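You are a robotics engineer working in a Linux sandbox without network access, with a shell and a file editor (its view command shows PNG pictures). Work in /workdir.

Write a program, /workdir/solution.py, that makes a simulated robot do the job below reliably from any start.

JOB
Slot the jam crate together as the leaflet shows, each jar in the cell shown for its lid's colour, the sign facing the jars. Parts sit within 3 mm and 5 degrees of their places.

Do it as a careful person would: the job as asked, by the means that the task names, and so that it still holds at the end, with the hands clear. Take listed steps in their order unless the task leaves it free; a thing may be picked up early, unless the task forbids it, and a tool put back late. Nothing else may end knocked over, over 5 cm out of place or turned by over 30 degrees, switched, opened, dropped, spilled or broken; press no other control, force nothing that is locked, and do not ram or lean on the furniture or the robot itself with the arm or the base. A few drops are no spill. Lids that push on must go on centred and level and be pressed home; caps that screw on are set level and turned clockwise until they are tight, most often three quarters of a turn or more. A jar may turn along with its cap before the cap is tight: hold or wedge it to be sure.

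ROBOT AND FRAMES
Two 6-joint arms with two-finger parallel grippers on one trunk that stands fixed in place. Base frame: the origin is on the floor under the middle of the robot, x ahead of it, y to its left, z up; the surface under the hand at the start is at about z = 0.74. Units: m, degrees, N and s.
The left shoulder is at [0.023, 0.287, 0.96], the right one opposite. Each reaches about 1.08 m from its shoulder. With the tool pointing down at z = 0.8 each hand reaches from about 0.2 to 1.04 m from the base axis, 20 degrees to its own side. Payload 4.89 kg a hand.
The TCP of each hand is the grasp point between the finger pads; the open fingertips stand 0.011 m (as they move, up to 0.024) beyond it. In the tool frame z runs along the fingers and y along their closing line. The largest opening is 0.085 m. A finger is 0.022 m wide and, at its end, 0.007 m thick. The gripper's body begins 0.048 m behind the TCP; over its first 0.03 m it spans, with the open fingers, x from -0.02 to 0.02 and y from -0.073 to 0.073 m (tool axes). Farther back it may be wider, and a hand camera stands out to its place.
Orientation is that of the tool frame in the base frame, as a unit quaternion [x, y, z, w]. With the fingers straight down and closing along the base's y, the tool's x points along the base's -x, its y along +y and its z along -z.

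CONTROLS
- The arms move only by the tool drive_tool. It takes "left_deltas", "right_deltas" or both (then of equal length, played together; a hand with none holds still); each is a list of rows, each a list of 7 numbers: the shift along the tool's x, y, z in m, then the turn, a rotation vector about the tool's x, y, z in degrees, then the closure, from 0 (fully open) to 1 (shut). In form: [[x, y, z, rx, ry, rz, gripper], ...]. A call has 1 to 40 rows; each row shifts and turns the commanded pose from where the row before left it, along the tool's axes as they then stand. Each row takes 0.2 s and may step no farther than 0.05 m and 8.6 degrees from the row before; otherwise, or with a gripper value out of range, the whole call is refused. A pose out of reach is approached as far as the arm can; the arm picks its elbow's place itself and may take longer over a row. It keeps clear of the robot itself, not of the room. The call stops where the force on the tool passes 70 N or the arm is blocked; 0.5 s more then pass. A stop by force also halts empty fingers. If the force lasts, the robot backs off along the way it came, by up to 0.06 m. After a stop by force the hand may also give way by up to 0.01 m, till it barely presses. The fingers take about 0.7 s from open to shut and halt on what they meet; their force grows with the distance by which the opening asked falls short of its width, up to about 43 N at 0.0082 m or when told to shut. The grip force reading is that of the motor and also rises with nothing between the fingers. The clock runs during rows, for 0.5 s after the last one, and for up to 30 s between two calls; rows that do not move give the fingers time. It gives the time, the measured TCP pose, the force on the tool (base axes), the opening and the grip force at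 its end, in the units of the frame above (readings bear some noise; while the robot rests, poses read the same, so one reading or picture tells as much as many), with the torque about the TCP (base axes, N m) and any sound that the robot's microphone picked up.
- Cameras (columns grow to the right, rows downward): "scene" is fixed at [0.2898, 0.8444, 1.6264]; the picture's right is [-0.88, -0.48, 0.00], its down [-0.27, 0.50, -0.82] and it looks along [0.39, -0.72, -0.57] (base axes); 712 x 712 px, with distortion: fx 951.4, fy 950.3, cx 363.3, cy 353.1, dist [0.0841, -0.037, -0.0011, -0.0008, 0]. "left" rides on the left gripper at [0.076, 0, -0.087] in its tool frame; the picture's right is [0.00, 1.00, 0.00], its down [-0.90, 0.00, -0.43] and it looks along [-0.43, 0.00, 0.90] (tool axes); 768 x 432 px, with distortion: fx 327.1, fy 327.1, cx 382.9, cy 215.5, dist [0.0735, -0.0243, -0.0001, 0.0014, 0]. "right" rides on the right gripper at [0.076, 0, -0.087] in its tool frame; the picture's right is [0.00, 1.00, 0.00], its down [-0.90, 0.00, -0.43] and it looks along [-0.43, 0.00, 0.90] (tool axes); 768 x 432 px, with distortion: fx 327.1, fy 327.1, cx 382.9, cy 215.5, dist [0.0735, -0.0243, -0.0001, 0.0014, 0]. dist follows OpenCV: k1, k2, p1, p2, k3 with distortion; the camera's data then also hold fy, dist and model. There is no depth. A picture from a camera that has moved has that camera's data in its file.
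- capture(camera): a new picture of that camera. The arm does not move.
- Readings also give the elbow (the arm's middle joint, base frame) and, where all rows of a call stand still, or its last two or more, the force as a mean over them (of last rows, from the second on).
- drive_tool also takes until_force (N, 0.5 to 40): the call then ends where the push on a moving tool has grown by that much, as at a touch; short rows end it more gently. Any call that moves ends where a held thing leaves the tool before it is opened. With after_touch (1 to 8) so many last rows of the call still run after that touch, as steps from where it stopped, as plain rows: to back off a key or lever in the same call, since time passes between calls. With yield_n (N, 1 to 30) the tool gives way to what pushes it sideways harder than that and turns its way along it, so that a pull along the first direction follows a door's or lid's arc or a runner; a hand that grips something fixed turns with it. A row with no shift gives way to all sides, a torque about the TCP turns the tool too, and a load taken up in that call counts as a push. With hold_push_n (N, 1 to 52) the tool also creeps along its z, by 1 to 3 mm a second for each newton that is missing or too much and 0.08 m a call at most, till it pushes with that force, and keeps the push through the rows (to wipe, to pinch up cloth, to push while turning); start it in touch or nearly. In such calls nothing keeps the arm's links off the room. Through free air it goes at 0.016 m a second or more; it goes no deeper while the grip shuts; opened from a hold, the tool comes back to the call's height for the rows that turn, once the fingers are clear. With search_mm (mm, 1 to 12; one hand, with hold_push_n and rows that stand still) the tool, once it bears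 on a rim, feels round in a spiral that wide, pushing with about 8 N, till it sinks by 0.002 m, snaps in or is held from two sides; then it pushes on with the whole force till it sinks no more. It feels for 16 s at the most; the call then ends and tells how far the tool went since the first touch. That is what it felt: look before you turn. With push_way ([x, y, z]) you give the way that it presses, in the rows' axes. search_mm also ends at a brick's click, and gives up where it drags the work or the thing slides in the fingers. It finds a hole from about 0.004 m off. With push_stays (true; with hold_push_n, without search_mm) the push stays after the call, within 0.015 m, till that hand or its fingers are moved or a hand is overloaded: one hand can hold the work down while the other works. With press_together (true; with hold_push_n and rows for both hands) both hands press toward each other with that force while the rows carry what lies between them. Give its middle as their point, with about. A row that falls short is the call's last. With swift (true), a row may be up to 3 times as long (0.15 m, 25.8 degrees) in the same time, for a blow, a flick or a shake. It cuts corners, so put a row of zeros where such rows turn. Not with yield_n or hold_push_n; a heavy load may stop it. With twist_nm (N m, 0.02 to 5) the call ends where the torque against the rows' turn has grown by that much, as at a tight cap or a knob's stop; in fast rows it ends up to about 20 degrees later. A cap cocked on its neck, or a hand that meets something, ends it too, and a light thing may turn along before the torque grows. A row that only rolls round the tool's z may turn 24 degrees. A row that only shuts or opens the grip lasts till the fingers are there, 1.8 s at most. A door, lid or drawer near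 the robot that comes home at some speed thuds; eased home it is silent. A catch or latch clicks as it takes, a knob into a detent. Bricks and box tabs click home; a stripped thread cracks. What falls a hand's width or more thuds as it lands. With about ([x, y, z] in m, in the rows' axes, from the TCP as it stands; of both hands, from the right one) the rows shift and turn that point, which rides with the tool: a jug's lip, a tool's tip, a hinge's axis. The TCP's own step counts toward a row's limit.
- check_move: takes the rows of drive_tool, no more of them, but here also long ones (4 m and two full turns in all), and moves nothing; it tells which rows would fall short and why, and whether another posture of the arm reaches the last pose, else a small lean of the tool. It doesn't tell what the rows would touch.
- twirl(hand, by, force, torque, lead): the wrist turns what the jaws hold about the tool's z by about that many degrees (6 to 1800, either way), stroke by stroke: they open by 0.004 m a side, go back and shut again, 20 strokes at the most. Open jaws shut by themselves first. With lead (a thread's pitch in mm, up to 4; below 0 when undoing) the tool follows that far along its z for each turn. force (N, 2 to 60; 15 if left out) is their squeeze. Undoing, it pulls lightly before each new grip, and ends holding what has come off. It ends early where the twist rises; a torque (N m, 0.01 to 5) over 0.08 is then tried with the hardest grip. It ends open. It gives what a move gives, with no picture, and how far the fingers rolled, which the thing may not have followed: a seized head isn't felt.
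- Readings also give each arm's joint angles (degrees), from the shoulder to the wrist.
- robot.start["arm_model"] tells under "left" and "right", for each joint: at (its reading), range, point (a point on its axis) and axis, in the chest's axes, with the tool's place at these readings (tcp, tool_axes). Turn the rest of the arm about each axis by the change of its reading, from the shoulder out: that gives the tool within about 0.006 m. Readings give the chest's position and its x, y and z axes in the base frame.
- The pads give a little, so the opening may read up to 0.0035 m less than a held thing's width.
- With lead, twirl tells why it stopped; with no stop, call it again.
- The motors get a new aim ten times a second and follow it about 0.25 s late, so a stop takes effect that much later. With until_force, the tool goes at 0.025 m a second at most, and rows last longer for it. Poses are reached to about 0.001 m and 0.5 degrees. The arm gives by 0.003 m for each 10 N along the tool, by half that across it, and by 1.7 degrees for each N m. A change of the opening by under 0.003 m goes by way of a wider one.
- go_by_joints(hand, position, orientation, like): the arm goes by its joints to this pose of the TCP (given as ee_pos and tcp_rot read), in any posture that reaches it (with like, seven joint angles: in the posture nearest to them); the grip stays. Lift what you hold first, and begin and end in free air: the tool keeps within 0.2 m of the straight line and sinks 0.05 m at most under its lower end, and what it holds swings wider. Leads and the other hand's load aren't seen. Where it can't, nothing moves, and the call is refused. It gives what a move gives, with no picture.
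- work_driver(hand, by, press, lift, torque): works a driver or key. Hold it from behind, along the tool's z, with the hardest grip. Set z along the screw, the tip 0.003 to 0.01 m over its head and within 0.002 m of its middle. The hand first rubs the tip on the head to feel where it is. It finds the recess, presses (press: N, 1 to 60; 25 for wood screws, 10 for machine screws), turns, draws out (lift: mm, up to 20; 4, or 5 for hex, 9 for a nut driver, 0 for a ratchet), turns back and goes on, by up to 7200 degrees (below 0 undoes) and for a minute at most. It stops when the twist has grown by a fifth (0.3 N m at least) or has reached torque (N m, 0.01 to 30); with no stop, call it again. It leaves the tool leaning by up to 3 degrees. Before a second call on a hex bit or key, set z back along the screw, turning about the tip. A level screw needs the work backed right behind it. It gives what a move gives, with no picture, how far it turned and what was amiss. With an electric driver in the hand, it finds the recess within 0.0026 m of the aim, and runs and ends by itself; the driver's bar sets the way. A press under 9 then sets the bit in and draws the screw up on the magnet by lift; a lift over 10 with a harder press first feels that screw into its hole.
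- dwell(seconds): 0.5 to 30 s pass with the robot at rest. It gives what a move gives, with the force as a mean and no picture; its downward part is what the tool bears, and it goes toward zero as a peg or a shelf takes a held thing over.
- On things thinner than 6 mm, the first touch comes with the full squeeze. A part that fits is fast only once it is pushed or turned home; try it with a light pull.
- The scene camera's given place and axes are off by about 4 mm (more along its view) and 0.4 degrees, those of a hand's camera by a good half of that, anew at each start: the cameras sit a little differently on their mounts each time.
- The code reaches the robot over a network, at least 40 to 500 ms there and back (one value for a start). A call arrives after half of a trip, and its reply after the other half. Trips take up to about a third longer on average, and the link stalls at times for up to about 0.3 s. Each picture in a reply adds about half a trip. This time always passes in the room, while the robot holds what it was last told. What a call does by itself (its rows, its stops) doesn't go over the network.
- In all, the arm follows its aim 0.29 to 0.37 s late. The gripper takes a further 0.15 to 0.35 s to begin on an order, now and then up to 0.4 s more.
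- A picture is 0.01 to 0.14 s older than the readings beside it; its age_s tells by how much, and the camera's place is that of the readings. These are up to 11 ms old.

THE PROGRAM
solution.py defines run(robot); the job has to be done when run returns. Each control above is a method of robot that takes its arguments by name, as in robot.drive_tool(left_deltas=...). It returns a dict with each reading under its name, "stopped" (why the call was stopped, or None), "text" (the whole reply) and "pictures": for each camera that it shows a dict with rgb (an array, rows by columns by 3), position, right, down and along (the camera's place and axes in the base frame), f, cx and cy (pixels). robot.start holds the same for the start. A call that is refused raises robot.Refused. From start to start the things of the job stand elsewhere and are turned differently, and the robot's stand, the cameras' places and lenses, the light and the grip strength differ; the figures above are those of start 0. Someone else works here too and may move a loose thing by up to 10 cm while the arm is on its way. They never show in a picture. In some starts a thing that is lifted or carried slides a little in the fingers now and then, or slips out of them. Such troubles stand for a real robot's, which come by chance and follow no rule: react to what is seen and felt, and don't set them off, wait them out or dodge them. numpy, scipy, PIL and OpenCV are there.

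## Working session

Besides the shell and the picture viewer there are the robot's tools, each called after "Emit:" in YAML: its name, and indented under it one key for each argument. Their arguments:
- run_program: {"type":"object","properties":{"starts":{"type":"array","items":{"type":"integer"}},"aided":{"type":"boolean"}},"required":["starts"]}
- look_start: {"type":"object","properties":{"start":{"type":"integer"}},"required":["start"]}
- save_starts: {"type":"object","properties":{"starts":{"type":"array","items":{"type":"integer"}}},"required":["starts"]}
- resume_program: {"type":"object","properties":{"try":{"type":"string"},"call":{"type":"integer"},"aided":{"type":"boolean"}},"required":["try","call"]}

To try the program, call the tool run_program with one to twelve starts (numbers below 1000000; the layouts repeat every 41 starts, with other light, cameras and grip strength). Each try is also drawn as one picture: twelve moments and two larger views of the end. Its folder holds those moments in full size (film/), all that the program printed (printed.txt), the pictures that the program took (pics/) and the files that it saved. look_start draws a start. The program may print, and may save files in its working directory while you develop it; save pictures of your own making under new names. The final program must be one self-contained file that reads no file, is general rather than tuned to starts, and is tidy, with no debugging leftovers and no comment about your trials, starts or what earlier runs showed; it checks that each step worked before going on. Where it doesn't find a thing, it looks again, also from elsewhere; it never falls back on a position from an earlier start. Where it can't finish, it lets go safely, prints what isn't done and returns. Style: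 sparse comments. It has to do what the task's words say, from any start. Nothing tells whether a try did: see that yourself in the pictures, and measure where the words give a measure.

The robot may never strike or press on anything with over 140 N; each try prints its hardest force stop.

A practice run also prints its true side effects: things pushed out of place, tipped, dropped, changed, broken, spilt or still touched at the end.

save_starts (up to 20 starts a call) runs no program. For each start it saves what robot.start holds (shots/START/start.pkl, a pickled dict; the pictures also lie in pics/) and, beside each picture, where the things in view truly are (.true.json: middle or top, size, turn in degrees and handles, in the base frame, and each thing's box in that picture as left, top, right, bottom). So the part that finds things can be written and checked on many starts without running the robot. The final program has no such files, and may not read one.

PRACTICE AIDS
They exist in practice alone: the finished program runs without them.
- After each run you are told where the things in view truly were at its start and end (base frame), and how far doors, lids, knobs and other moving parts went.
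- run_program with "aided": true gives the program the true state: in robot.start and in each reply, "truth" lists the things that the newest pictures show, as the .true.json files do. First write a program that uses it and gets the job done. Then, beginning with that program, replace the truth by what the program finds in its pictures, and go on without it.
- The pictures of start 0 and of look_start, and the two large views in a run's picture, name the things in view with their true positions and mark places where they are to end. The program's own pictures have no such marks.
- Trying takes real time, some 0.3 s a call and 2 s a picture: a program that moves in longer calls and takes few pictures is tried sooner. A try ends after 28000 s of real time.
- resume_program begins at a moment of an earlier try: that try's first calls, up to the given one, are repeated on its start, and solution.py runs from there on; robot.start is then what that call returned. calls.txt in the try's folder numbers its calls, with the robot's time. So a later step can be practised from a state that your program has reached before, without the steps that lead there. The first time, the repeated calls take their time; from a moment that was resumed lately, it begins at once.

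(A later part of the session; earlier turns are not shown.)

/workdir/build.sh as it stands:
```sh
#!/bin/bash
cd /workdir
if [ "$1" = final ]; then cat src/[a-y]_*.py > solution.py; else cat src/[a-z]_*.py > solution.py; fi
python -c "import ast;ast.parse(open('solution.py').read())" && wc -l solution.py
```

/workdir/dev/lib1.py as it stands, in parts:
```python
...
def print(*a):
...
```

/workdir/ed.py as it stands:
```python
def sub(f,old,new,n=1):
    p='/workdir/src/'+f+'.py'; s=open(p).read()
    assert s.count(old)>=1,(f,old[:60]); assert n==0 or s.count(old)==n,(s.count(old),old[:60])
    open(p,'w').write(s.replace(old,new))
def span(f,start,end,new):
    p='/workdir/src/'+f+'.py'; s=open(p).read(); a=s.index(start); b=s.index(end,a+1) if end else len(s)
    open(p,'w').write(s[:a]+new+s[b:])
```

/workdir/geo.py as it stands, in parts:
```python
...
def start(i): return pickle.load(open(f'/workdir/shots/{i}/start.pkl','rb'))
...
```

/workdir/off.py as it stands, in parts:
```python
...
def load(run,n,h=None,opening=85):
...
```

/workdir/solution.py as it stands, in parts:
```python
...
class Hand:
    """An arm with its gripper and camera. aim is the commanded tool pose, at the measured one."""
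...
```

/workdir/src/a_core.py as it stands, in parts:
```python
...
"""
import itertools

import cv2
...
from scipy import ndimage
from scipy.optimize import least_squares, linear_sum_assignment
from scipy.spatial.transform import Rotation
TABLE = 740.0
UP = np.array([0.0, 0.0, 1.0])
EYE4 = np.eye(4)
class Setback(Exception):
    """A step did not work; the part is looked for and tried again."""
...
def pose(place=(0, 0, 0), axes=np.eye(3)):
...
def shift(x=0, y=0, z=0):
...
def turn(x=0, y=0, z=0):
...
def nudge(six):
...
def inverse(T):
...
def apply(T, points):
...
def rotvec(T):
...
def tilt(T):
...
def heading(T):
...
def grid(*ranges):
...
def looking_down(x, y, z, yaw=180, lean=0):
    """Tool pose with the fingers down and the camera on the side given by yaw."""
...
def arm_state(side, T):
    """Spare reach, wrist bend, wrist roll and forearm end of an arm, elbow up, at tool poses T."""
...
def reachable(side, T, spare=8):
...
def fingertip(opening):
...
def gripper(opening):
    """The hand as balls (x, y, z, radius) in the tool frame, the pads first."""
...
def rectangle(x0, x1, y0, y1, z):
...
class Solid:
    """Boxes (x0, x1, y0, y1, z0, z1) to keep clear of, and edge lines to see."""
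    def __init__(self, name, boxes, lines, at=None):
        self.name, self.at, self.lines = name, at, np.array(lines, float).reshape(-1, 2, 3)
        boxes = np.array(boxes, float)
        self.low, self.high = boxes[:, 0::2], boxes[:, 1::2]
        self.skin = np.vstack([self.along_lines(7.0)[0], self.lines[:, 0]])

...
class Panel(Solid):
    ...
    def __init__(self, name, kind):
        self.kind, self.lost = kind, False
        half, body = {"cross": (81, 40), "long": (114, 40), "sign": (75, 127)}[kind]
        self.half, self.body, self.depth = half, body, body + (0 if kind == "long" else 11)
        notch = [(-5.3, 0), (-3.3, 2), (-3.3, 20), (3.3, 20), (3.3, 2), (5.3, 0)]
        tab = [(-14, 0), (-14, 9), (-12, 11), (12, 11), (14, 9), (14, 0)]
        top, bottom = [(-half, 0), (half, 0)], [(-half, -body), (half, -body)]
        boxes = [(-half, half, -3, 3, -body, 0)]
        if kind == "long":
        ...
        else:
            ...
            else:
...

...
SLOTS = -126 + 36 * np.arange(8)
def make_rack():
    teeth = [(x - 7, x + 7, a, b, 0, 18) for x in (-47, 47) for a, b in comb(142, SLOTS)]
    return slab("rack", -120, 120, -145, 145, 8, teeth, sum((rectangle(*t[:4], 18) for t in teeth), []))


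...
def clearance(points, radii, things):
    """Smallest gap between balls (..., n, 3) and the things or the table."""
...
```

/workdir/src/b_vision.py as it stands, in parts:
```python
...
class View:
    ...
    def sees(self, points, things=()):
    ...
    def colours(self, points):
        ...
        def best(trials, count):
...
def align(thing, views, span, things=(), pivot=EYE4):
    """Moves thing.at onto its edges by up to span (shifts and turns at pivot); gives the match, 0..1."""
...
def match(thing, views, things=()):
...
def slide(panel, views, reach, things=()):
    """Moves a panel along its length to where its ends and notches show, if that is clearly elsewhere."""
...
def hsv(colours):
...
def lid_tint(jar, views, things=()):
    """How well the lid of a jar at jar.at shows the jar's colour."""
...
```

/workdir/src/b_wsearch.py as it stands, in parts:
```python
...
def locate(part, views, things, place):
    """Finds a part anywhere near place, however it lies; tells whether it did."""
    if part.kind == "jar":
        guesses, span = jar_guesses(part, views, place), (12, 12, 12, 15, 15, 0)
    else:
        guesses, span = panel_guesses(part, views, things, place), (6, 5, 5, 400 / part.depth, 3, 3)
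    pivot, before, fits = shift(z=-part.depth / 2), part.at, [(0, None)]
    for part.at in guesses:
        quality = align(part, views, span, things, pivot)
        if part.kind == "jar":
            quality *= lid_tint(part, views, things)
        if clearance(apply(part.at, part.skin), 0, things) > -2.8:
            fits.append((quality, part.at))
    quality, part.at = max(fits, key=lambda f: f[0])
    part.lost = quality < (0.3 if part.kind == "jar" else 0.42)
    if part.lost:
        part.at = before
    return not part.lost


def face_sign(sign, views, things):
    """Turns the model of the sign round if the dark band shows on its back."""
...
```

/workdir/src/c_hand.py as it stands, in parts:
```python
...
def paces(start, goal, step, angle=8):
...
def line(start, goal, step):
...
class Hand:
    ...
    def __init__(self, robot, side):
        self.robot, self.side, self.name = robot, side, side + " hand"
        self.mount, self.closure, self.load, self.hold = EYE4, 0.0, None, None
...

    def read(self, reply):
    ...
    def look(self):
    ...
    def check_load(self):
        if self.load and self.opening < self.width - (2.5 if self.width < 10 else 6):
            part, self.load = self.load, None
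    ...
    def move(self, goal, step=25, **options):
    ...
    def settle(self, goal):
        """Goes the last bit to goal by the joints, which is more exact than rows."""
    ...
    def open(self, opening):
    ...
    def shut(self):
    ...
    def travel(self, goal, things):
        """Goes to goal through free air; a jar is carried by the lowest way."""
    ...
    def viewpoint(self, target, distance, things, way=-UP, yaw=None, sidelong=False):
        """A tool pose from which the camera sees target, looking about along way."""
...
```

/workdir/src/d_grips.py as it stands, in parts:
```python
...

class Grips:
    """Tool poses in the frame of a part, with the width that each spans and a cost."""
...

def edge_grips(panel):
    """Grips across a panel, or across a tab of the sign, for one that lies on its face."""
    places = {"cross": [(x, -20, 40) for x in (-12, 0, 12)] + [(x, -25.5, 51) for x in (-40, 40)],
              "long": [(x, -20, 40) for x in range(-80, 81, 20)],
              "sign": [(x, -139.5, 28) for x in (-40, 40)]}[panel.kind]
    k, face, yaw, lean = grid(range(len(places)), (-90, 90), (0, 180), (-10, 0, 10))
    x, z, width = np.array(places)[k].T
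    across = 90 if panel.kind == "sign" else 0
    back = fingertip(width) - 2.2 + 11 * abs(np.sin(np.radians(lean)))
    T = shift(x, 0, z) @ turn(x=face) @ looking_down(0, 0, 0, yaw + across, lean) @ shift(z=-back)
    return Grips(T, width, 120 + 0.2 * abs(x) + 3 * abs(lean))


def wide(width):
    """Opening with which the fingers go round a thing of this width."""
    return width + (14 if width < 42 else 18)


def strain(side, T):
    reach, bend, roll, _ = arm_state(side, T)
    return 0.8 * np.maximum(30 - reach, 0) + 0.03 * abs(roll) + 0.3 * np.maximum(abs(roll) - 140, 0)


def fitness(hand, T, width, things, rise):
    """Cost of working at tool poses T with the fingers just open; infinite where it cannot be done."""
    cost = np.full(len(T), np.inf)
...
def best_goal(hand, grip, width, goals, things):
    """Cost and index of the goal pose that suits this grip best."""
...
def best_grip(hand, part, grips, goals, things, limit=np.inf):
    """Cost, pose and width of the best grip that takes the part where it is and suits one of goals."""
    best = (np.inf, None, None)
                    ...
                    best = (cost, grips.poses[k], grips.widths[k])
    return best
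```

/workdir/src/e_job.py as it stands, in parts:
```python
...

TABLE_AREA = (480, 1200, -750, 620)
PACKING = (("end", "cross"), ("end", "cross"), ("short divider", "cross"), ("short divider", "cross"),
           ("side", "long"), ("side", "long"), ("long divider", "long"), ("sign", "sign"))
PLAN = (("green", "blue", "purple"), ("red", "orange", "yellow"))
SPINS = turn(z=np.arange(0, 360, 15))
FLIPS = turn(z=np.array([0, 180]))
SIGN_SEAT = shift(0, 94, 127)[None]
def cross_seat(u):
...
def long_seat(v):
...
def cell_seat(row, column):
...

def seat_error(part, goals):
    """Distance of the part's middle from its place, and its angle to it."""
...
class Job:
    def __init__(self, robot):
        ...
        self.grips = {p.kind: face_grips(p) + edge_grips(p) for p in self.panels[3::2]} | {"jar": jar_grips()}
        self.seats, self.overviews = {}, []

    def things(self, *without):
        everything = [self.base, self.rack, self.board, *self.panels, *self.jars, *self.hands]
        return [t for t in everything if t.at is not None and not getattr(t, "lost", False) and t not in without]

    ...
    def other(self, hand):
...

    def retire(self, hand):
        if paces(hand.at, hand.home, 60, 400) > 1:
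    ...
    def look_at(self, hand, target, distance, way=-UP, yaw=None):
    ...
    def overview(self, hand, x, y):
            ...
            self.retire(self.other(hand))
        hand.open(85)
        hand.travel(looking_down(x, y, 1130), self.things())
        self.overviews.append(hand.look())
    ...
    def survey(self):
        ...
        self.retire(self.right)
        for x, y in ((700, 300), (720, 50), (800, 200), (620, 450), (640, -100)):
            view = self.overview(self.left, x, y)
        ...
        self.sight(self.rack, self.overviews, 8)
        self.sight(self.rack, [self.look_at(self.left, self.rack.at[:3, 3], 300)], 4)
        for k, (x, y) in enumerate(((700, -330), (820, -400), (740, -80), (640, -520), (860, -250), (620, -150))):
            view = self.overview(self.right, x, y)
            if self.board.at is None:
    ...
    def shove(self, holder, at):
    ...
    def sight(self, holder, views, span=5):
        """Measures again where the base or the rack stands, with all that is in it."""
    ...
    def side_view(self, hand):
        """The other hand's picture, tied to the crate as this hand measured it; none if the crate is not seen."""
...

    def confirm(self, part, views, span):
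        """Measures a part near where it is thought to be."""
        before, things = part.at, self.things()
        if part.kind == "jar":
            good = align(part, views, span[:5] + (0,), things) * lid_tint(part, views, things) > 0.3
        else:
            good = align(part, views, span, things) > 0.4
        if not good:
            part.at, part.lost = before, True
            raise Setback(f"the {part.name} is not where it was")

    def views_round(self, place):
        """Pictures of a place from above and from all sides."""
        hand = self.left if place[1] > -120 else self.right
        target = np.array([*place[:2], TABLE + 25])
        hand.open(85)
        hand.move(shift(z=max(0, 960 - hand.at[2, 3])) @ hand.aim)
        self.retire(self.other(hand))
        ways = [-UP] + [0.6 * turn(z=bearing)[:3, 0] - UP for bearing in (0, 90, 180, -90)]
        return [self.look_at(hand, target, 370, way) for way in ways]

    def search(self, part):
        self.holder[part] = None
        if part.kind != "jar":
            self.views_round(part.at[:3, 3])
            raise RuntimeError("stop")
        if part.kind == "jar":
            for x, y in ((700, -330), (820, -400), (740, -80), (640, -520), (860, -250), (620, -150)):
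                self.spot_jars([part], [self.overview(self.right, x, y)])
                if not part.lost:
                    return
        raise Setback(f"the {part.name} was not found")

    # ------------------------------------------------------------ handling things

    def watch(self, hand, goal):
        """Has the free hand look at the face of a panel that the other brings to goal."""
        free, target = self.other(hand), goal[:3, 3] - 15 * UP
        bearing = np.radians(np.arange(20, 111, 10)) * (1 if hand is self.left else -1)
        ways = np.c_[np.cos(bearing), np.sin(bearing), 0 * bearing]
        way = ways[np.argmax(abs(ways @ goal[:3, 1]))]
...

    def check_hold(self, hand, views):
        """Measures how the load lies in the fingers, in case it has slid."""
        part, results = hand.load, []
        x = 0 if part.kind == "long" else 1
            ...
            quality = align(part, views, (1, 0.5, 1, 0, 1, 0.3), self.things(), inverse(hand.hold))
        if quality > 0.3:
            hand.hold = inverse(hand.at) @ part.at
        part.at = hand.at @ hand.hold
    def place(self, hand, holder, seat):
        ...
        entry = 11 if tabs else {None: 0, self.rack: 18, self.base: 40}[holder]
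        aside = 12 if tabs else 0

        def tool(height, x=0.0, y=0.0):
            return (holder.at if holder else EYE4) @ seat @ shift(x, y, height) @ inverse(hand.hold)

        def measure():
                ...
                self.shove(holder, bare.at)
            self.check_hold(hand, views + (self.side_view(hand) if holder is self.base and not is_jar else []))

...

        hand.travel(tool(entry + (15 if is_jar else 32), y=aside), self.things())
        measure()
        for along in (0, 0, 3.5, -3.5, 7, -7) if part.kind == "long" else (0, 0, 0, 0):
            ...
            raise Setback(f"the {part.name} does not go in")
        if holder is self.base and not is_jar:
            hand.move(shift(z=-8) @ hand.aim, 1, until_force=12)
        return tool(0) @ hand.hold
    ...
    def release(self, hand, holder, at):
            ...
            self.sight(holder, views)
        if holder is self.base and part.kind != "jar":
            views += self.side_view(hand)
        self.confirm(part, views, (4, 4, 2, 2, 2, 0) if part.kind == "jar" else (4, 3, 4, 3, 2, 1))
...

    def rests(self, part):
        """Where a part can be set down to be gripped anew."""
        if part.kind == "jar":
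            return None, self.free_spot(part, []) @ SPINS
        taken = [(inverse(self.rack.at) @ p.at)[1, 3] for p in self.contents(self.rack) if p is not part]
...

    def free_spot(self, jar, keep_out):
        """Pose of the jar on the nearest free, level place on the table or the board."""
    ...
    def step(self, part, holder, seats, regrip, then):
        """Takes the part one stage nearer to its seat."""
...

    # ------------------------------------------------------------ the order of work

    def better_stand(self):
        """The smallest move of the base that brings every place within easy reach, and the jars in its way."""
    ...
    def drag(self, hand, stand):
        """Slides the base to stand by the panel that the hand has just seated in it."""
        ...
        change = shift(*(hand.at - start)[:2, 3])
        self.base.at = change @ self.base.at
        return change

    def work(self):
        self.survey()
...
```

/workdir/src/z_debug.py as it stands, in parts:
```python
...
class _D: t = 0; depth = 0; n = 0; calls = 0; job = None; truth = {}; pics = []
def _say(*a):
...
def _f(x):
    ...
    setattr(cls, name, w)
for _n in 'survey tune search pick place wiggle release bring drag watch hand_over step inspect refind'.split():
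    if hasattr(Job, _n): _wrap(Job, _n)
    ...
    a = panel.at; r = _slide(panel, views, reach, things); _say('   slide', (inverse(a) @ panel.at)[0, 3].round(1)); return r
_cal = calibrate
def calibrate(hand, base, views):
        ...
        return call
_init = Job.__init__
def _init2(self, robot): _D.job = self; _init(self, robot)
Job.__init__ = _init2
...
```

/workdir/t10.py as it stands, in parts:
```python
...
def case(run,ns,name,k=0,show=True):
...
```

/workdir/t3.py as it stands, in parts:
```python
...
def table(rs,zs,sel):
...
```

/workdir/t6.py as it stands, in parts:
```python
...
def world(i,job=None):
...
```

```bash
cd /workdir; git init -q . 2>/dev/null; cp -r src dev/src_011; cat > e2.py <<'EOF'
from ed import *
sub('a_core','''        self.name, self.at, self.lines = name, at, np.array(lines, float).reshape(-1, 2, 3)
''','''        self.name, self.at, self.lost, self.lines = name, at, False, np.array(lines, float).reshape(-1, 2, 3)
''')
sub('a_core','''        self.kind, self.lost = kind, False
''','''        self.kind = kind
''')
span('b_wsearch','''    pivot, before, fits =''','''def face_sign''','''    pivot, before, fits = shift(z=-part.depth / 2), part.at, []

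    def fit(guess):
        part.at = guess
        quality = align(part, views, span, things, pivot)
        if part.kind == "jar":
            quality *= lid_tint(part, views, things)
        fits.append((quality * (clearance(apply(part.at, part.skin), 0, things) > -2.8), part.at))

    for guess in guesses + ([] if before is None else [before]):
        fit(guess)
    for _, guess in sorted(fits, key=lambda f: -f[0])[:2]:
        fit(guess)
    quality, part.at = max(fits + [(0, before)], key=lambda f: f[0])
    part.lost = quality < (0.3 if part.kind == "jar" else 0.4)
    if part.lost:
        part.at = before
    elif part.kind == "sign":
        face_sign(part, views, [part, *things])
    return not part.lost


''')
sub('c_hand','''self.name = robot, side, side + " hand"''','''self.name, self.lost = robot, side, side + " hand", False''')
sub('c_hand','''self.width - (2.5 if self.width < 10 else 6)''','''0.6 * self.width''')
span('d_grips','''def edge_grips''','''def strain''','''def edge_grips(panel):
    """Grips across a panel, or across a tab of the sign, for one that lies or leans on its face."""
    places = {"cross": [(x, -20, 40) for x in (-12, 12)] + [(x, -25.5, 51) for x in (-40, 40)],
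              "long": [(x, -20, 40) for x in (-78, -54, -12, 0, 12, 54, 78)],
              "sign": [(x, -134, 28) for x in (-40, 40)]}[panel.kind]
    k, face, yaw, slant, spare = grid(range(len(places)), (-90, 90), (0, 180), np.arange(-45, 46, 7.5), (0, 1, 2.2))
    x, z, width = np.array(places)[k].T
    lean = np.zeros_like(x)
    sine, cosine = abs(np.sin(np.radians(slant))), np.cos(np.radians(slant))
    if panel.kind == "sign":
        yaw, beyond = yaw + 90, 2.2 - 4 * sine
    else:
        x, z, width, face, yaw, slant, spare, sine, cosine = (np.tile(a, 3) for a in (x, z, width, face, yaw, slant, spare, sine, cosine))
        lean = np.repeat((0, -10, 10), len(lean))
        beyond, width = width / 2 * sine + 3 * cosine - 0.8 - 0.19 * abs(lean), np.round(width * cosine + 6 * sine)
    T = shift(x, 0, z) @ turn(x=face + slant) @ looking_down(0, 0, 0, yaw, lean) @ shift(z=beyond - spare - fingertip(width))
    return Grips(T, width, 120 + 0.2 * abs(x) + 2 * abs(slant) + 3 * abs(lean) + 12 * spare)


def wide(width):
    """Opening with which the fingers go round a thing of this width."""
    return width + (14 if width < 42 else 18)


''')
s=open('src/d_grips.py').read()+'''

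def meeting(giver, taker, grip):
    """Where between the arms the giver can hold its load for the taker's grip; None if nowhere."""
    yaw, lean, side = grid(np.arange(0, 360, 15), np.arange(-60, 61, 15), np.arange(-60, 61, 15))
    at = looking_down(0, 0, 0, yaw, lean) @ turn(x=side) @ giver.hold
    at[:, :3, 3] = [720, 0, 960] + at[:, :3, 2] * giver.load.depth / 2
    able, cost, inmost = reachable(taker.side, at @ grip @ shift(z=-110)), 0, 0
    for hand, T in ((giver, at @ inverse(giver.hold)), (taker, at @ grip)):
        outward = np.sign(hand.home[1, 3])
        inmost += np.minimum(outward * (T @ shift(z=-242))[:, 1, 3], outward * arm_state(hand.side, T)[3][:, 1])
        able &= reachable(hand.side, T, 20) & (T[:, 2, 2] < -0.3)
        cost += strain(hand.side, T) + 30 * T[:, 2, 2] + 0.5 * np.maximum(abs(arm_state(hand.side, T)[1] - 90) - 50, 0)
    cost = np.where(able & (inmost > 230), cost - 0.1 * inmost, np.inf)
    return at[cost.argmin()] if cost.min() < np.inf else None
'''
open('src/d_grips.py','w').write(s)

sub('e_job','''TABLE_AREA = (480, 1200, -750, 620)
''','''TABLE_AREA = (480, 1200, -750, 620)
LOOKOUTS = ((700, 300), (720, 50), (800, 200), (620, 450), (640, -100),
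            (700, -330), (820, -400), (740, -80), (640, -520), (860, -250), (620, -150))
''')
sub('e_job','''in ((700, 300), (720, 50), (800, 200), (620, 450), (640, -100)):''','''in LOOKOUTS[:5]:''')
sub('e_job','''enumerate(((700, -330), (820, -400), (740, -80), (640, -520), (860, -250), (620, -150))):''','''enumerate(LOOKOUTS[5:]):''')
sub('e_job','''not getattr(t, "lost", False) and''','''not t.lost and''')
sub('e_job','''    def retire(self, hand):''','''    def bearer(self, part):
        return next((hand for hand in self.hands if hand.load is part), None)

    def retire(self, hand):''')
sub('e_job','''        hand.open(85)
        hand.travel(looking_down(x, y, 1130), self.things())''','''        if not hand.load:
            hand.open(85)
        hand.travel(looking_down(x, y, 1130), self.things())''')
sub('e_job','''        self.sight(self.rack, [self.look_at(self.left, self.rack.at[:3, 3], 300)], 4)
''','''        self.sight(self.rack, [self.look_at(self.left, self.rack.at[:3, 3], 300)], 4)
        face_sign(self.panels[-1], self.overviews, self.things(*self.hands))
''')
span('e_job','''    def confirm(''','''    def check_hold(''','''    def confirm(self, part, views, span):
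        """Measures a part near where it is thought to be."""
        before, things = part.at, self.things()
        quality = align(part, views, span, things)
        if (quality * lid_tint(part, views, things) < 0.3) if part.kind == "jar" else quality < 0.36:
            part.at, part.lost = before, not self.bearer(part)
            raise Setback(f"the {part.name} is not where it was")

    def views_round(self, place):
        """Pictures of a place from above and from all sides."""
        hand = self.left if place[1] > -120 else self.right
        for each in self.hands:
            each.move(shift(z=max(0, 960 - each.at[2, 3])) @ each.aim, 15)
        hand.open(85)
        self.retire(self.other(hand))
        ways = [-UP] + [0.6 * turn(z=bearing)[:3, 0] - UP for bearing in (0, 90, 180, -90)]
        views = [self.look_at(hand, np.array([*place[:2], TABLE + 25]), 370, way) for way in ways]
        for holder in (self.base, self.rack):
            if np.linalg.norm(holder.at[:2, 3] - place[:2]) < 220:
                self.sight(holder, views)
        return views

    def search(self, part):
        """Looks for a part round the place where it was last seen, then all over the table."""
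        self.holder[part] = None
        places = [np.array([x, y, TABLE]) for x in (680, 920) for y in (-480, -220, 40, 300)]
        if part.at is not None:
            places = sorted(places + [part.at[:3, 3]], key=lambda p: np.linalg.norm(p - part.at[:3, 3]))
        for place in places:
            if locate(part, self.views_round(place), self.things(*self.hands), place):
                return
        raise Setback(f"the {part.name} was not found")

    def refind(self, holder):
        hand = self.right if self.right.load else self.left
        x, y, z = holder.at[:3, 3]
        for dx, dy in ((-60, 0), (-100, 80), (-100, -80)):
            group = self.group(holder)[0]
            self.spot(group, z, self.overview(hand, x + dx, y + dy), 0.36, np.arange(0, 360, 3))
            if group.at is not None:
                holder.lost = False
                return self.shove(holder, group.at)
        raise Setback(f"the {holder.name} was not found")

    def inspect(self, parts):
        """Measures parts that stand together from all sides; those that do not show are lost."""
        views = self.views_round(np.mean([part.at[:3, 3] for part in parts], axis=0))
        for part in parts:
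            if part.kind == "long":
                slide(part, views, 75, self.things())
            with contextlib.suppress(Setback):
                self.confirm(part, views, (4, 4, 3, 3, 3, 0) if part.kind == "jar" else (3, 3, 4, 3, 2, 1))

    # ------------------------------------------------------------ handling things

    def lookout(self, hand, goal):
        """Where the free hand sees the face of a panel that the other brings to goal."""
        target = goal[:3, 3] - 15 * UP
        bearing = np.radians(np.arange(20, 111, 10)) * (1 if hand is self.left else -1)
        ways = np.c_[np.cos(bearing), np.sin(bearing), 0 * bearing]
        way = ways[np.argmax(abs(ways @ goal[:3, 1]))]
        keep_out = Solid("", [(-150, 150, -150, 150, 0, 600)], rectangle(-150, 150, -150, 150, 0) +
                         rectangle(-150, 150, -150, 150, 600), shift(*target[:2], TABLE))
        things = self.things(hand, hand.load) + [keep_out]
        return self.other(hand).viewpoint(target, 390, things, way - 0.85 * UP, sidelong=True)

    def grasp(self, hand, part, grip, width):
        """Closes the hand on a part, checking before and after that the part is there."""
        holder, by_faces = self.holder.get(part), width < 10
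        opening = wide(width) + 2 * abs(grip[1, 3]) * by_faces
        hand.open(opening)
        hand.travel(part.at @ grip @ shift(z=-50), self.things())
        views = [hand.look()]
        if holder:
            self.sight(holder, views)
        if part.kind == "jar":
            self.confirm(part, views, (8, 8, 2, 3, 3, 0))
        else:
            self.confirm(part, views, (4 * (part.kind != "long"), 2.5, 0, 0, 0, 1) if by_faces else (3, 0, 3, 0, 1.5, 0))
        goal, expected = part.at @ grip, part.at
        hand.settle(goal @ shift(z=-45))
        stopped = hand.move(goal, 5, until_force=6)
        try:
            if paces(hand.at, goal, 3 if stopped else 5, 3) > 1:
                part.lost = not self.bearer(part)
                raise Setback(f"the fingers did not get round the {part.name}")
            if part.kind == "jar":
                self.confirm(part, [hand.look()], (4, 4, 1, 1, 1, 0))
                if seat_error(part, expected[None])[0] > 3:
                    raise Setback(f"the {part.name} has shifted")
            elif not by_faces:
                hand.settle(goal)
            hand.shut()
            if abs(hand.opening - width) > (2.5 if by_faces else 4 if part.kind == "jar" else 9):
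                hand.open(opening)
                part.lost = not self.bearer(part)
                raise Setback(f"the {part.name} was not gripped")
        except Setback:
            hand.move(hand.aim @ shift(z=-50), 12)
            raise
        off = inverse(hand.at) @ part.at @ grip
        hand.load, hand.width, self.holder[part] = part, width, None
        hand.hold = nudge([off[0, 3], 0, off[2, 3], 0, rotvec(off)[1], 0]) @ inverse(grip)

    def take(self, part, holder, seats):
        """Picks the part up; gives the hand, and whether the grip is good only for a resting place."""
        hands = (self.right, self.left) if part.kind == "jar" else self.hands
        things, source = self.things(part, *self.hands), self.holder.get(part)
        for aim, hand in itertools.product(("seat", "rest", "anywhere"), hands):
            where, places = self.rests(part) if aim == "rest" else (holder, seats)
            goals = None if aim == "anywhere" else frame(where) @ places
            limit = np.inf if goals is None else FIRM if where is self.base else FAIR
            grip, width = best_grip(hand, part, self.grips[part.kind], goals, things, limit)
            if grip is not None:
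                if source is not self.rack or hand is self.right or holder is self.rack:
                    self.retire(self.other(hand))
                self.grasp(hand, part, grip, width)
                way = (hand.at @ hand.hold)[:3, 2] if source else UP
                hand.move(shift(*way * (12 if part.kind == "jar" else 24)) @ hand.aim, 8)
                return hand, aim != "seat"
        part.lost = True
        raise Setback(f"the {part.name} cannot be gripped")

    def hand_over(self, giver, holder, seats):
        """Passes a panel to the other hand, in a grip that gets it further."""
        taker, part = self.other(giver), giver.load
        grips, things, options = self.grips[part.kind], self.things(part, *self.hands), []
        theirs, own = gripper(wide(6)), gripper(wide(giver.width))
        for grip, cost in zip(grips.poses[grips.costs < FAIR], grips.costs):
            points = apply(giver.hold @ grip @ shift(z=np.array([0, -25, -50, -90])), theirs[:, :3])
            if (np.linalg.norm(points[..., None, :] - own[:, :3], axis=-1) - own[:, 3] - theirs[:, 3:]).min() > 7:
                direct = best_goal(taker, grip, 6.0, frame(holder) @ seats, things)[0] if cost < FIRM else np.inf
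                resting = best_goal(taker, grip, 6.0, self.rack.at @ self.rests(part)[1], things)[0]
                options.append((cost + min(direct, resting + 60, 200), grip))
                if len(options) == 60:
                    break
        for _, grip in sorted(options, key=lambda o: o[0]):
            at = meeting(giver, taker, grip)
            if at is not None:
                break
        else:
            raise Setback(f"the {part.name} cannot be handed over")
        self.retire(taker)
        giver.travel(at @ inverse(giver.hold), self.things())
        taker.open(wide(6))
        taker.travel(part.at @ grip @ shift(z=-110), self.things())
        self.check_hold(giver, [giver.look(), taker.look()])
        self.grasp(taker, part, grip, 6.0)
        giver.open(wide(giver.width))
        giver.move(giver.aim @ shift(z=-90), 12)
        self.retire(giver)

    def put_down(self, hand):
        """Lays the load on a free place on the table and lets go."""
        part = hand.load
        with contextlib.suppress(Setback):
            tool = pose(axes=hand.aim[:3, :3]) if part.kind == "jar" else looking_down(0, 0, 0, heading(hand.aim))
            points = apply(tool @ hand.hold, part.skin)
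            spot = self.free_spot(part, hand.side)[:3, 3] - [*points.mean(0)[:2], points[:, 2].min() - 40]
            hand.travel(shift(*spot) @ tool, self.things())
        if hand.load:
            hand.move(shift(z=TABLE - 20 - apply(part.at, part.skin)[:, 2].min()) @ hand.aim, 3, until_force=4)
        hand.open(wide(hand.width))
        hand.move(hand.aim @ shift(z=-60), 12)
        part.lost = True

''')
span('e_job','''        part, results = hand.load, []''','''        if quality > 0.3:
            hand.hold''','''        part, pivot, results = hand.load, pose(inverse(hand.hold)[:3, 3]), []
        if part.kind == "jar":
            spans, pivot = ((2.5, 1, 2.5, 0, 2, 0), (7, 1, 7, 0, 6, 0)), inverse(hand.hold)
        elif hand.width > 10:
            spans = (3, 3, 2, 6, 1, 4), (10, 8, 4, 30, 1, 15)
        else:
            x = part.kind != "long"
            spans = (2.5 * x, 1, 2.5, 0, 2, 0.5), (12 * x, 1, 28, 0, 14, 0.5)
        for span, bonus in zip(spans, (0.03, 0)):
            part.at = hand.at @ hand.hold
            results.append((align(part, views, span, self.things(), pivot) + bonus, part.at))
        quality, part.at = max(results, key=lambda r: r[0])
        if part.kind == "long" and len(views) > 1:
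            slide(part, views, 30, self.things())
            quality = align(part, views, (1, 0.5, 1, 0, 1, 0.3), self.things(), pivot)
''')
sub('e_job','''            return (holder.at if holder else EYE4) @ seat @''','''            return frame(holder) @ seat @''')
sub('e_job','''        aside = 12 if tabs else 0
''','''        aside, watched = 12 if tabs else 0, holder is self.base and not is_jar
''')
sub('e_job','''if holder is self.base and not is_jar else []))''','''if watched else []))''')
sub('e_job','''        hand.travel(tool(entry + (15 if is_jar else 32), y=aside), self.things())
''','''        free = self.other(hand)
        lookout = self.lookout(hand, holder.at @ seat) if watched else free.home
        moves = paces(free.at, lookout, 70, 25) > 1
        if moves:
            self.retire(free)
        hand.travel(tool(entry + (15 if is_jar else 32), y=aside), self.things())
        if moves and watched:
            free.open(85)
            free.travel(lookout, self.things())
''')
sub('e_job','''        if holder is self.base and not is_jar:
            hand.move(shift(z=-8)''','''        if watched:
            hand.move(shift(z=-8)''')
span('e_job','''        if holder is self.base and part.kind != "jar":
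            views += self.side_view(hand)''','''    def rests(''','''        if part.kind == "jar":
            self.confirm(part, views, (4, 4, 2, 2, 2, 0))
        elif holder is self.base:
            views += self.side_view(hand)
            slide(part, views, 75, self.things())
            self.confirm(part, views, (2, 3, 4, 3, 2, 1))
        elif part.kind == "long":
            self.inspect([part])
        else:
            self.confirm(part, views, (4, 3, 0, 3, 0, 1))

    def seated(self, part, holder, seats, within=2.3):
        distance, angle = seat_error(part, frame(holder) @ seats)
        return not part.lost and distance < (within if holder is self.base else 12) and angle < 4.5

''')
sub('e_job','''            return None, self.free_spot(part, []) @ SPINS''','''            return None, self.free_spot(part, "right") @ shift(z=part.depth) @ SPINS''')
span('e_job','''    def free_spot(''','''    # ------------------------------------------------------------ the order''','''    def free_spot(self, part, side, keep_out=()):
        """The nearest level place on the table or the board that has room for the part."""
        x, y = grid(np.arange(*TABLE_AREA[:2], 10), np.arange(*TABLE_AREA[2:], 10))
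        a, radius = np.radians(np.arange(0, 360, 30)), part.skin[:, 0].max()
        places = np.c_[x, y, 0 * x + TABLE][reachable(side, looking_down(x, y, TABLE + 120, 90), 30)]
        rim = (places[:, None] + max(60, radius) * np.c_[np.cos(a), np.sin(a), 0 * a]).reshape(-1, 3)
        wood = np.zeros(len(rim), bool)
        for view in self.overviews:
            hue, saturation, _ = hsv(view.colours(rim)).T
            wood |= view.sees(rim) & (abs(hue - 38) < 14) & (saturation > 0.25)
        places = places[wood.reshape(-1, len(a)).all(1)]
        things = [*self.things(part, self.board, *self.hands), *keep_out]
        good = np.min([t.distance(places + 10 * UP) for t in things], axis=0) > max(65, radius + 10)
        if self.board.at is not None:
            edge = (abs(apply(inverse(self.board.at), places)[:, :2]) - self.board.high[0, :2]).max(1)
            places[edge < 0, 2] += 8
            good &= abs(edge) > 36
        if not good.any():
            raise Setback(f"no free place for the {part.name}")
        return shift(*min(places[good], key=lambda p: np.linalg.norm(p - part.at[:3, 3])))

    def deliver(self, hand, holder, seats, regrip, then):
        """Takes the load to its seat, else to a resting place, else to the other hand."""
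        part = hand.load
        for direct in (False,) if regrip else (True, False):
            where, places = (holder, seats) if direct else self.rests(part)
            cost, k = best_goal(hand, inverse(hand.hold), hand.width, frame(where) @ places, self.things(part, *self.hands))
            if cost < np.inf:
                at = self.place(hand, where, places[k])
                return self.release(hand, where, then(hand) @ at if then and direct else at)
        if part.kind == "jar":
            raise Setback(f"the {part.name} cannot be set down")
        self.hand_over(hand, holder, seats)

    def bring(self, part, holder, seats, then=None):
        """Works on a part until it is seen to sit in one of the seats."""
        failures, trouble = 0, None
        for _ in range(14):
            try:
                for thing in (self.base, self.rack):
                    if thing.lost:
                        self.refind(thing)
                        failures = 0
                hand, regrip = self.bearer(part), failures > 0
                if hand and failures > 1:
                    self.put_down(hand)
                if not self.bearer(part):
                    failures = 0
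                    if part.lost:
                        self.search(part)
                    if self.seated(part, holder, seats):
                        return self.book(part, holder, seats)
                    hand, regrip = self.take(part, holder, seats)
                self.deliver(hand, holder, seats, regrip, then)
                failures = 0
            except Setback as setback:
                failures, trouble = failures + 1, setback
        raise Setback(f"the {part.name} could not be put in place: {trouble}")

    def book(self, part, holder, seats):
        self.holder[part] = holder
        if holder is self.base and part.kind != "jar":
            part.at = min(holder.at @ seats, key=lambda T: paces(T, part.at, 1))

''')
sub('e_job','''def seat_error(''','''def frame(holder):
    return holder.at if holder else EYE4


def seat_error(''')
sub('e_job','''        self.base.at = change @ self.base.at
        return change''','''        self.shove(self.base, change @ self.base.at)
        return change''')
span('e_job','''    def work(self):''',None,'''    def make_room(self):
        """Chooses where the base is to stand, and moves the jars that are in its way."""
        change, in_the_way = self.better_stand()
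        stand = change @ self.base.at
        lane = [Solid("", [(-118, 118, -85, 108, -12, 0)], self.base.lines, T) for T in line(self.base.at, stand, 40)]
        for jar in in_the_way:
            self.bring(jar, None, self.free_spot(jar, "right", lane) @ shift(z=jar.depth) @ SPINS)
        return stand

    def fit(self, steps):
        """Does the steps, looks at the result from all sides and mends what is out of place."""
        for _ in range(3):
            for part, seats in steps:
                self.bring(part, self.base, seats)
                self.done.add(part)
            self.inspect([part for part, _ in steps])
            for part, seats in steps:
                if self.seated(part, self.base, seats, 2.8):
                    self.book(part, self.base, seats)
                else:
                    self.done.discard(part)
            steps = [step for step in steps if step[0] not in self.done]
            if not steps:
                return
        raise Setback("some parts do not stay in place")

    def work(self):
        self.survey()
        ends, dividers, sides, (spine, sign) = (self.panels[k:k + 2] for k in (0, 2, 4, 6))
        stand = self.make_room()
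        near = 1 if self.base.at[:2, 0] @ ([50, 480] - self.base.at[:2, 3]) > 0 else -1
        crosses = [(part, cross_seat(u * near)) for part, u in zip(ends + dividers, (99, -99, -33, 33))]
        for part, seats in crosses:
            far = paces(self.base.at, stand, 8, 400) > 1 and part in ends
            self.bring(part, self.base, seats, (lambda hand: self.drag(hand, stand)) if far else None)
            self.done.add(part)
        self.bring(sign, self.rack, shift(0, SLOTS[0], sign.depth) @ FLIPS)  # it overhangs the long panels
        self.fit(crosses + [(spine, long_seat(0)), (sides[0], long_seat(-66)), (sides[1], long_seat(66))])
        by_colour = {jar.colour: jar for jar in self.jars}
        columns = (0, 1, 2) if self.base.at[:2, 0] @ (self.right.home - self.base.at)[:2, 3] > 0 else (2, 1, 0)
        self.fit([(by_colour[PLAN[row][column]], cell_seat(row, column)) for row in (0, 1) for column in columns]
                 + [(sign, SIGN_SEAT)])

    def clear_hands(self):
        for hand in sorted(self.hands, key=lambda h: not h.load):
            with contextlib.suppress(Setback, hand.robot.Refused):
                if hand.load:
                    self.put_down(hand)
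            with contextlib.suppress(Setback, hand.robot.Refused):
                self.retire(hand)


def run(robot):
    job = Job(robot)
    try:
        job.work()
        print("The crate is assembled and filled, and its sign is up.")
    except (Setback, robot.Refused) as trouble:
        print(f"Stopped: {trouble}.")
        print("Not in place:", ", ".join(part.name for part in job.panels + job.jars if part not in job.done))
    finally:
        job.clear_hands()
''')
sub('e_job','''self.seats, self.overviews = {}, []''','''self.done, self.overviews = set(), []''')
sub('a_core','''import itertools
''','''import contextlib
import itertools
''')
sub('a_core',''', linear_sum_assignment''','')
sub('d_grips','''class Grips:''','''FIRM, FAIR = 55, 115  # highest cost of a grip for fitting a part, and for moving it


class Grips:''')
sub('d_grips','''"""Cost, pose and width of''','''"""Pose and width of''')
sub('d_grips','''    return best

''','''    return best[1:]

''')
sub('z_debug',"'survey tune search pick place wiggle release bring drag watch hand_over step inspect refind'","'survey tune search grasp place wiggle release bring drag hand_over put_down inspect refind'")
sub('z_debug','''_cal = calibrate''','''_loc = locate
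def locate(part, views, things, place):
    r = _loc(part, views, things, place)
    _say('   locate', part.name, _f(views), r, *(['q%.2f' % match(part, views, things), apply(part.at, np.array([[0, 0, -part.depth / 2]]))[0], 'tilt %.1f pitch %.1f head %.0f' % (tilt(part.at), np.degrees(np.arcsin(part.at[2, 0])), heading(part.at))] if r else []))
    if _D.last.get('truth') and part.at is not None:
        key = part.name.split()[-1]
        c = [(np.linalg.norm(1000 * np.array(t['centre']) - apply(part.at, np.array([[0, 0, -part.depth / 2]]))[0]), t['name'], t['centre'], t['tilt'], t['yaw']) for t in _D.last['truth'] if key in t['name']]
        if c: _say('    truth', *map(_f, min(c)))
    return r
_cal = calibrate''')
EOF
python e2.py && ./build.sh && python t10.py && python - <<'EOF'
exec(open('/workdir/t6.py').read().split("if __name__")[0])
J,r=world(2)
for k,g in J.grips.items(): print(k,len(g.costs),(g.costs<55).sum(),(g.costs<115).sum())
# flat panels: feasibility of edge grip + handover
import types
for idx,kind in ((0,'cross'),(4,'long'),(7,'sign')):
  for yaw in (0,50,90,140,200,290):
    for flip in (90,-90):
      J,r=world(4); p=J.panels[idx]; J.holder[p]=None; J.base.at=shift(-90,0,0)@J.base.at
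      if kind!='cross':
        for q,u in zip(J.panels[:4],(-99,-33,33,99)): q.at=J.base.at@cross_seat(u)[0]; J.holder[q]=J.base
      p.at=shift(740,520 if yaw<100 else 60,743 if yaw<100 else 803)@turn(z=yaw)@turn(x=flip)@shift(z=p.depth/2)
      t=time.time(); g,w=best_grip(J.left,p,J.grips[kind],None,J.things(p,*J.hands))
      if g is None: print(kind,yaw,flip,'no grip'); continue
      L=J.left; L.load=p; L.hold=inverse(g); L.width=w; L.at=L.aim=p.at@g
      class Stop(Exception): pass
      def stop(*a): raise Stop
      J.retire=stop
      m0=meeting; got={}
      def meeting(a,b,grip):
          got['g']=grip; got['at']=m0(a,b,grip); return got['at']
      try: J.hand_over(L,J.base,{'cross':cross_seat(99),'long':long_seat(0),'sign':SIGN_SEAT}[kind])
      except Stop: at=got['at']; print(kind,yaw,flip,'edge',g[:3,3],w,'taker',got['g'][:3,3],got['g'][:3,2],'zL',(at@g)[:3,2],'zR',(at@got['g'])[:3,2],'%.1fs'%(time.time()-t))
      except Setback as e: print(kind,yaw,flip,e)
      meeting=m0
EOF
```

```text
1738 solution.py
011_start6 end True q0.70 [815.71  60.   777.77] tilt 0.2 head 162.5 8.2s
011_start9 sign True q0.70 [971.62 300.32 816.95] tilt 2.4 head -89.4 11.0s
011_start9 side True q0.73 [898.45 299.34 768.28] tilt 11.9 head 90.6 9.8s
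011_start9 long divider True q0.71 [937.96 299.96 768.23] tilt 1.8 head -89.4 9.3s
011_start6 short divider True q0.63 [744.48 249.13 773.68] tilt 0.4 head -89.8 9.5s
011_start6 sign True q0.69 [924.73 249.93 817.05] tilt 0.1 head -90.0 12.8s
011_start6 red jar True q0.67 [ 816.12 -275.69  784.54] tilt 0.1 head -0.0 0.2s
cross 2808 408 936
long 4708 448 1432
sign 1788 376 1316
jar 408 360 408Traceback (most recent call last):
  File "<stdin>", line 22, in <module>
  File "/workdir/src/e_job.py", line 332, in hand_over
    self.retire(taker)
    ~~~~~~~~~~~^^^^^^^
  File "<stdin>", line 17, in stop
Stop

During handling of the above exception, another exception occurred:

Traceback (most recent call last):
  File "<stdin>", line 23, in <module>
KeyError: 'at'
```

```bash
cd /workdir; python - <<'EOF'
from ed import *
sub('a_core','''(x - 7, x + 7, a, b, 0, 18)''','''(x - 7, x + 7, a, b, -8, 18)''')
sub('b_wsearch','''        fits.append((quality * (clearance(apply(part.at, part.skin), 0, things) > -2.8), part.at))''','''        overlap = -clearance(apply(part.at, part.skin), 0, things)
        fits.append((quality - 0.04 * max(overlap - 1.5, 0) ** 2, part.at))''')
EOF
python - <<'EOF'
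from t10 import *
case('011_start9',range(50,55),'side',1)
EOF
cat > t11.py <<'EOF'
exec(open('/workdir/t6.py').read().split("if __name__")[0])
import off
m0=meeting; got={}
def mm(a,b,grip):
    got['g']=grip; got['at']=m0(a,b,grip); return got['at']
off.meeting=mm
class Stop(Exception): pass
def stop(*a): raise Stop
for idx,kind in ((0,'cross'),(4,'long'),(7,'sign')):
  for yaw in (0,50,90,140,200,290):
    for flip in (90,-90):
      J,r=world(4); p=J.panels[idx]; J.holder[p]=None; J.base.at=shift(-90,0,0)@J.base.at
      if kind!='cross':
        for q,u in zip(J.panels[:4],(-99,-33,33,99)): q.at=J.base.at@cross_seat(u)[0]; J.holder[q]=J.base
      p.at=shift(740,520 if yaw<100 else 0,743 if yaw<100 else 795)@turn(z=yaw)@turn(x=flip)@shift(z=p.depth/2)
      t=time.time(); g,w=best_grip(J.left,p,J.grips[kind],None,J.things(p,*J.hands))
      if g is None: print(kind,yaw,flip,'no grip'); continue
      L=J.left; L.load=p; L.hold=inverse(g); L.width=w; L.at=L.aim=p.at@g
      J.retire=stop
      try: J.hand_over(L,J.base,{'cross':cross_seat(99),'long':long_seat(0),'sign':SIGN_SEAT}[kind])
      except Stop: at=got['at']; print(kind,yaw,flip,'edge',g[:3,3].round(),w,'taker',got['g'][:3,3].round(),got['g'][:3,2],'zL',(at@g)[:3,2],'zR',(at@got['g'])[:3,2],'%.1fs'%(time.time()-t))
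      except Setback as e: print(kind,yaw,flip,e)
EOF
python t11.py
```

```text
011_start9 side True q0.69 [902.65 299.54 768.21] tilt 0.2 head 90.6 11.4s
cross 0 90 edge [ 12.  21. -20.] 40.0 taker [-30.   0. -11.] [ 0. -0. -1.] zL [-0.18 -0.68 -0.71] zR [ 0.18  0.68 -0.71] 1.1s
cross 0 -90 edge [ 12. -21. -20.] 40.0 taker [-30.   0. -11.] [ 0. -0. -1.] zL [ 0.18 -0.68 -0.71] zR [-0.18  0.68 -0.71] 1.0s
cross 50 90 edge [ 12.  21. -20.] 40.0 taker [-30.   0. -11.] [ 0. -0. -1.] zL [-0.18 -0.68 -0.71] zR [ 0.18  0.68 -0.71] 1.7s
cross 50 -90 edge [ 12. -21. -20.] 40.0 taker [-30.   0. -11.] [ 0. -0. -1.] zL [ 0.18 -0.68 -0.71] zR [-0.18  0.68 -0.71] 1.1s
cross 90 90 edge [ 12.  21. -20.] 40.0 taker [-30.   0. -11.] [ 0. -0. -1.] zL [-0.18 -0.68 -0.71] zR [ 0.18  0.68 -0.71] 1.2s
cross 90 -90 edge [ 12. -21. -20.] 40.0 taker [-30.   0. -11.] [ 0. -0. -1.] zL [ 0.18 -0.68 -0.71] zR [-0.18  0.68 -0.71] 1.4s
cross 140 90 edge [-12.  21. -20.] 40.0 taker [ 30.   0. -11.] [ 0.  0. -1.] zL [ 0.18 -0.68 -0.71] zR [-0.18  0.68 -0.71] 1.2s
cross 140 -90 edge [-12. -21. -20.] 40.0 taker [ 30.   0. -11.] [ 0.  0. -1.] zL [-0.18 -0.68 -0.71] zR [ 0.18  0.68 -0.71] 1.1s
cross 200 90 edge [-12.  21. -20.] 40.0 taker [ 30.   0. -11.] [ 0.  0. -1.] zL [ 0.18 -0.68 -0.71] zR [-0.18  0.68 -0.71] 1.2s
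cross 200 -90 edge [-12. -21. -20.] 40.0 taker [ 30.   0. -11.] [ 0.  0. -1.] zL [-0.18 -0.68 -0.71] zR [ 0.18  0.68 -0.71] 1.1s
cross 290 90 edge [ 12.  21. -20.] 40.0 taker [-30.   0. -11.] [ 0. -0. -1.] zL [-0.18 -0.68 -0.71] zR [ 0.18  0.68 -0.71] 1.0s
cross 290 -90 edge [ 12. -21. -20.] 40.0 taker [-30.   0. -11.] [ 0. -0. -1.] zL [ 0.18 -0.68 -0.71] zR [-0.18  0.68 -0.71] 1.1s
long 0 90 edge [ -0.  21. -20.] 40.0 taker [-60.   0. -11.] [ 0. -0. -1.] zL [-0.18 -0.68 -0.71] zR [ 0.18  0.68 -0.71] 1.3s
long 0 -90 edge [ -0. -21. -20.] 40.0 taker [-60.   0. -11.] [ 0. -0. -1.] zL [ 0.18 -0.68 -0.71] zR [-0.18  0.68 -0.71] 1.3s
long 50 90 edge [ -0.  21. -20.] 40.0 taker [-60.   0. -11.] [ 0. -0. -1.] zL [-0.18 -0.68 -0.71] zR [ 0.18  0.68 -0.71] 1.3s
long 50 -90 edge [ -0. -21. -20.] 40.0 taker [-60.   0. -11.] [ 0. -0. -1.] zL [ 0.18 -0.68 -0.71] zR [-0.18  0.68 -0.71] 1.3s
long 90 90 edge [ -0.  21. -20.] 40.0 taker [-60.   0. -11.] [ 0. -0. -1.] zL [-0.18 -0.68 -0.71] zR [ 0.18  0.68 -0.71] 1.3s
long 90 -90 edge [ -0. -21. -20.] 40.0 taker [-60.   0. -11.] [ 0. -0. -1.] zL [ 0.18 -0.68 -0.71] zR [-0.18  0.68 -0.71] 1.5s
long 140 90 edge [ 12.  21. -20.] 40.0 taker [-60.   0. -11.] [ 0. -0. -1.] zL [ 0.35 -0.61 -0.71] zR [-0.35  0.61 -0.71] 1.2s
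long 140 -90 edge [ 12. -21. -20.] 40.0 taker [-60.   0. -11.] [ 0. -0. -1.] zL [-0.18 -0.68 -0.71] zR [ 0.18  0.68 -0.71] 1.2s
long 200 90 edge [-12.  21. -20.] 40.0 taker [-60.   0. -11.] [ 0. -0. -1.] zL [ 0.35 -0.61 -0.71] zR [-0.35  0.61 -0.71] 1.6s
long 200 -90 edge [-12. -21. -20.] 40.0 taker [-60.   0. -11.] [ 0. -0. -1.] zL [-0.   -0.71 -0.71] zR [ 0.    0.71 -0.71] 1.5s
long 290 90 edge [ 12.  21. -20.] 40.0 taker [-60.   0. -11.] [ 0. -0. -1.] zL [-0.18 -0.68 -0.71] zR [ 0.18  0.68 -0.71] 1.4s
long 290 -90 edge [ 12. -21. -20.] 40.0 taker [-60.   0. -11.] [ 0. -0. -1.] zL [ 0.18 -0.68 -0.71] zR [-0.18  0.68 -0.71] 1.3s
sign 0 90 edge [ -40.   22. -134.] 28.0 taker [  0.   0. -11.] [ 0. -0. -1.] zL [-0.43 -0.59 -0.68] zR [ 0.18  0.68 -0.71] 0.8s
sign 0 -90 edge [ -40.  -22. -134.] 28.0 taker [  0.   0. -11.] [ 0. -0. -1.] zL [ 0.18 -0.68 -0.71] zR [-0.18  0.68 -0.71] 0.9s
sign 50 90 edge [ -40.   22. -134.] 28.0 taker [  0.   0. -11.] [ 0. -0. -1.] zL [-0.43 -0.59 -0.68] zR [ 0.18  0.68 -0.71] 0.7s
sign 50 -90 edge [ -40.  -22. -134.] 28.0 taker [  0.   0. -11.] [ 0. -0. -1.] zL [-0.   -0.71 -0.71] zR [-0.    0.71 -0.71] 0.8s
sign 90 90 edge [ -40.   22. -134.] 28.0 taker [  0.   0. -11.] [ 0. -0. -1.] zL [-0.43 -0.59 -0.68] zR [ 0.18  0.68 -0.71] 0.6s
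sign 90 -90 edge [ -40.  -22. -134.] 28.0 taker [  0.   0. -11.] [ 0. -0. -1.] zL [-0.   -0.71 -0.71] zR [-0.    0.71 -0.71] 1.0s
sign 140 90 edge [ -40.   22. -134.] 28.0 taker [  0.   0. -11.] [ 0. -0. -1.] zL [-0.43 -0.59 -0.68] zR [ 0.18  0.68 -0.71] 0.7s
sign 140 -90 edge [ -40.  -22. -134.] 28.0 taker [  0.   0. -11.] [ 0. -0. -1.] zL [-0.   -0.71 -0.71] zR [-0.    0.71 -0.71] 0.8s
sign 200 90 edge [  40.   22. -134.] 28.0 taker [  0.   0. -11.] [ 0. -0. -1.] zL [-0.18 -0.68 -0.71] zR [ 0.18  0.68 -0.71] 1.0s
sign 200 -90 edge [  40.  -22. -134.] 28.0 taker [  0.   0. -11.] [ 0. -0. -1.] zL [-0.   -0.71 -0.71] zR [ 0.    0.71 -0.71] 0.7s
sign 290 90 edge [ -40.   22. -134.] 28.0 taker [  0.   0. -11.] [ 0. -0. -1.] zL [-0.43 -0.59 -0.68] zR [ 0.18  0.68 -0.71] 1.0s
sign 290 -90 edge [ -40.  -22. -134.] 28.0 taker [  0.   0. -11.] [ 0. -0. -1.] zL [ 0.18 -0.68 -0.71] zR [-0.18  0.68 -0.71] 0.7s
```

```bash
cd /workdir; python - <<'EOF'
from ed import *
span('d_grips','''              "sign": [(x, -134, 28)''','''def wide(''','''              "sign": [(x, -128.5, 28) for x in (-40, 40)]}[panel.kind]
    k, face, yaw, slant, lean, spare = grid(range(len(places)), (-90, 90), (0, 180), np.arange(-45, 46, 7.5),
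                                            (0,) if panel.kind == "sign" else (0, -10, 10), (0, 1, 2.2))
    x, z, width = np.array(places)[k].T
    sine, cosine = abs(np.sin(np.radians(slant))), np.cos(np.radians(slant))
    if panel.kind == "sign":
        z, yaw, beyond = z - (11 + 3 * sine) / cosine, yaw + 90, 2.2 - 10 * sine
    else:
        beyond, width = width / 2 * sine + 3 * cosine - 0.8 - 0.19 * abs(lean), np.round(width * cosine + 6 * sine)
    T = shift(x, 0, z) @ turn(x=face + slant) @ looking_down(0, 0, 0, yaw, lean) @ shift(z=beyond - spare - fingertip(width))
    return Grips(T, width, 120 + 0.2 * abs(x) + 2 * abs(slant) + 3 * abs(lean) + 12 * spare)


''')
s=open('src/z_debug.py').read()
s=s.replace("_init = Job.__init__",'''_DROP = @DROP@
_drive = Hand.drive
def _drive2(self, poses, **k):
    import sys
    f = sys._getframe(1); part = self.load
    if _DROP and part and f.f_code.co_name == 'travel' and f.f_back.f_code.co_name == 'place' and not hasattr(part, 'tested'):
        part.tested = True
        if _D.rng.random() < _DROP[1 if part.kind == 'jar' else 0]:
            n = max(1, int(len(poses) * _D.rng.uniform(0.1, 1.1)))
            _drive(self, poses[:n]); _say('FORCED DROP', part.name, _f(part.at))
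            self.load = None; self.closure = 1 - (self.opening + 6) / 85; _drive(self, [self.aim]); _drive(self, [self.aim] * 3)
            self.move(shift(z=25) @ self.aim) if part.kind == 'jar' else None
            part.lost = True; raise Setback('forced')
    return _drive(self, poses, **k)
Hand.drive = _drive2
_init = Job.__init__''').replace("_D.job = self; _init(self, robot)","_D.job = self; _init(self, robot); _D.rng = np.random.default_rng(int(1e4 * robot.start['left_ee_pos'][0] + 1e5 * robot.start['right_ee_pos'][2]) + (_DROP[2] if _DROP else 0))")
open('src/z_debug.py','w').write(s)
open('build.sh','w').write('''#!/bin/bash
cd /workdir
if [ "$1" = final ]; then cat src/[a-y]_*.py > solution.py; else cat src/[a-z]_*.py | sed "s/@DROP@/${1:-None}/" > solution.py; fi
python -c "import ast;ast.parse(open('solution.py').read())" && wc -l solution.py
''')
EOF
./build.sh "(0.6,0.3,1)"; python -m pyflakes solution.py 2>&1 | head
```

```text
1752 solution.py
python3.13: No module named pyflakes
```

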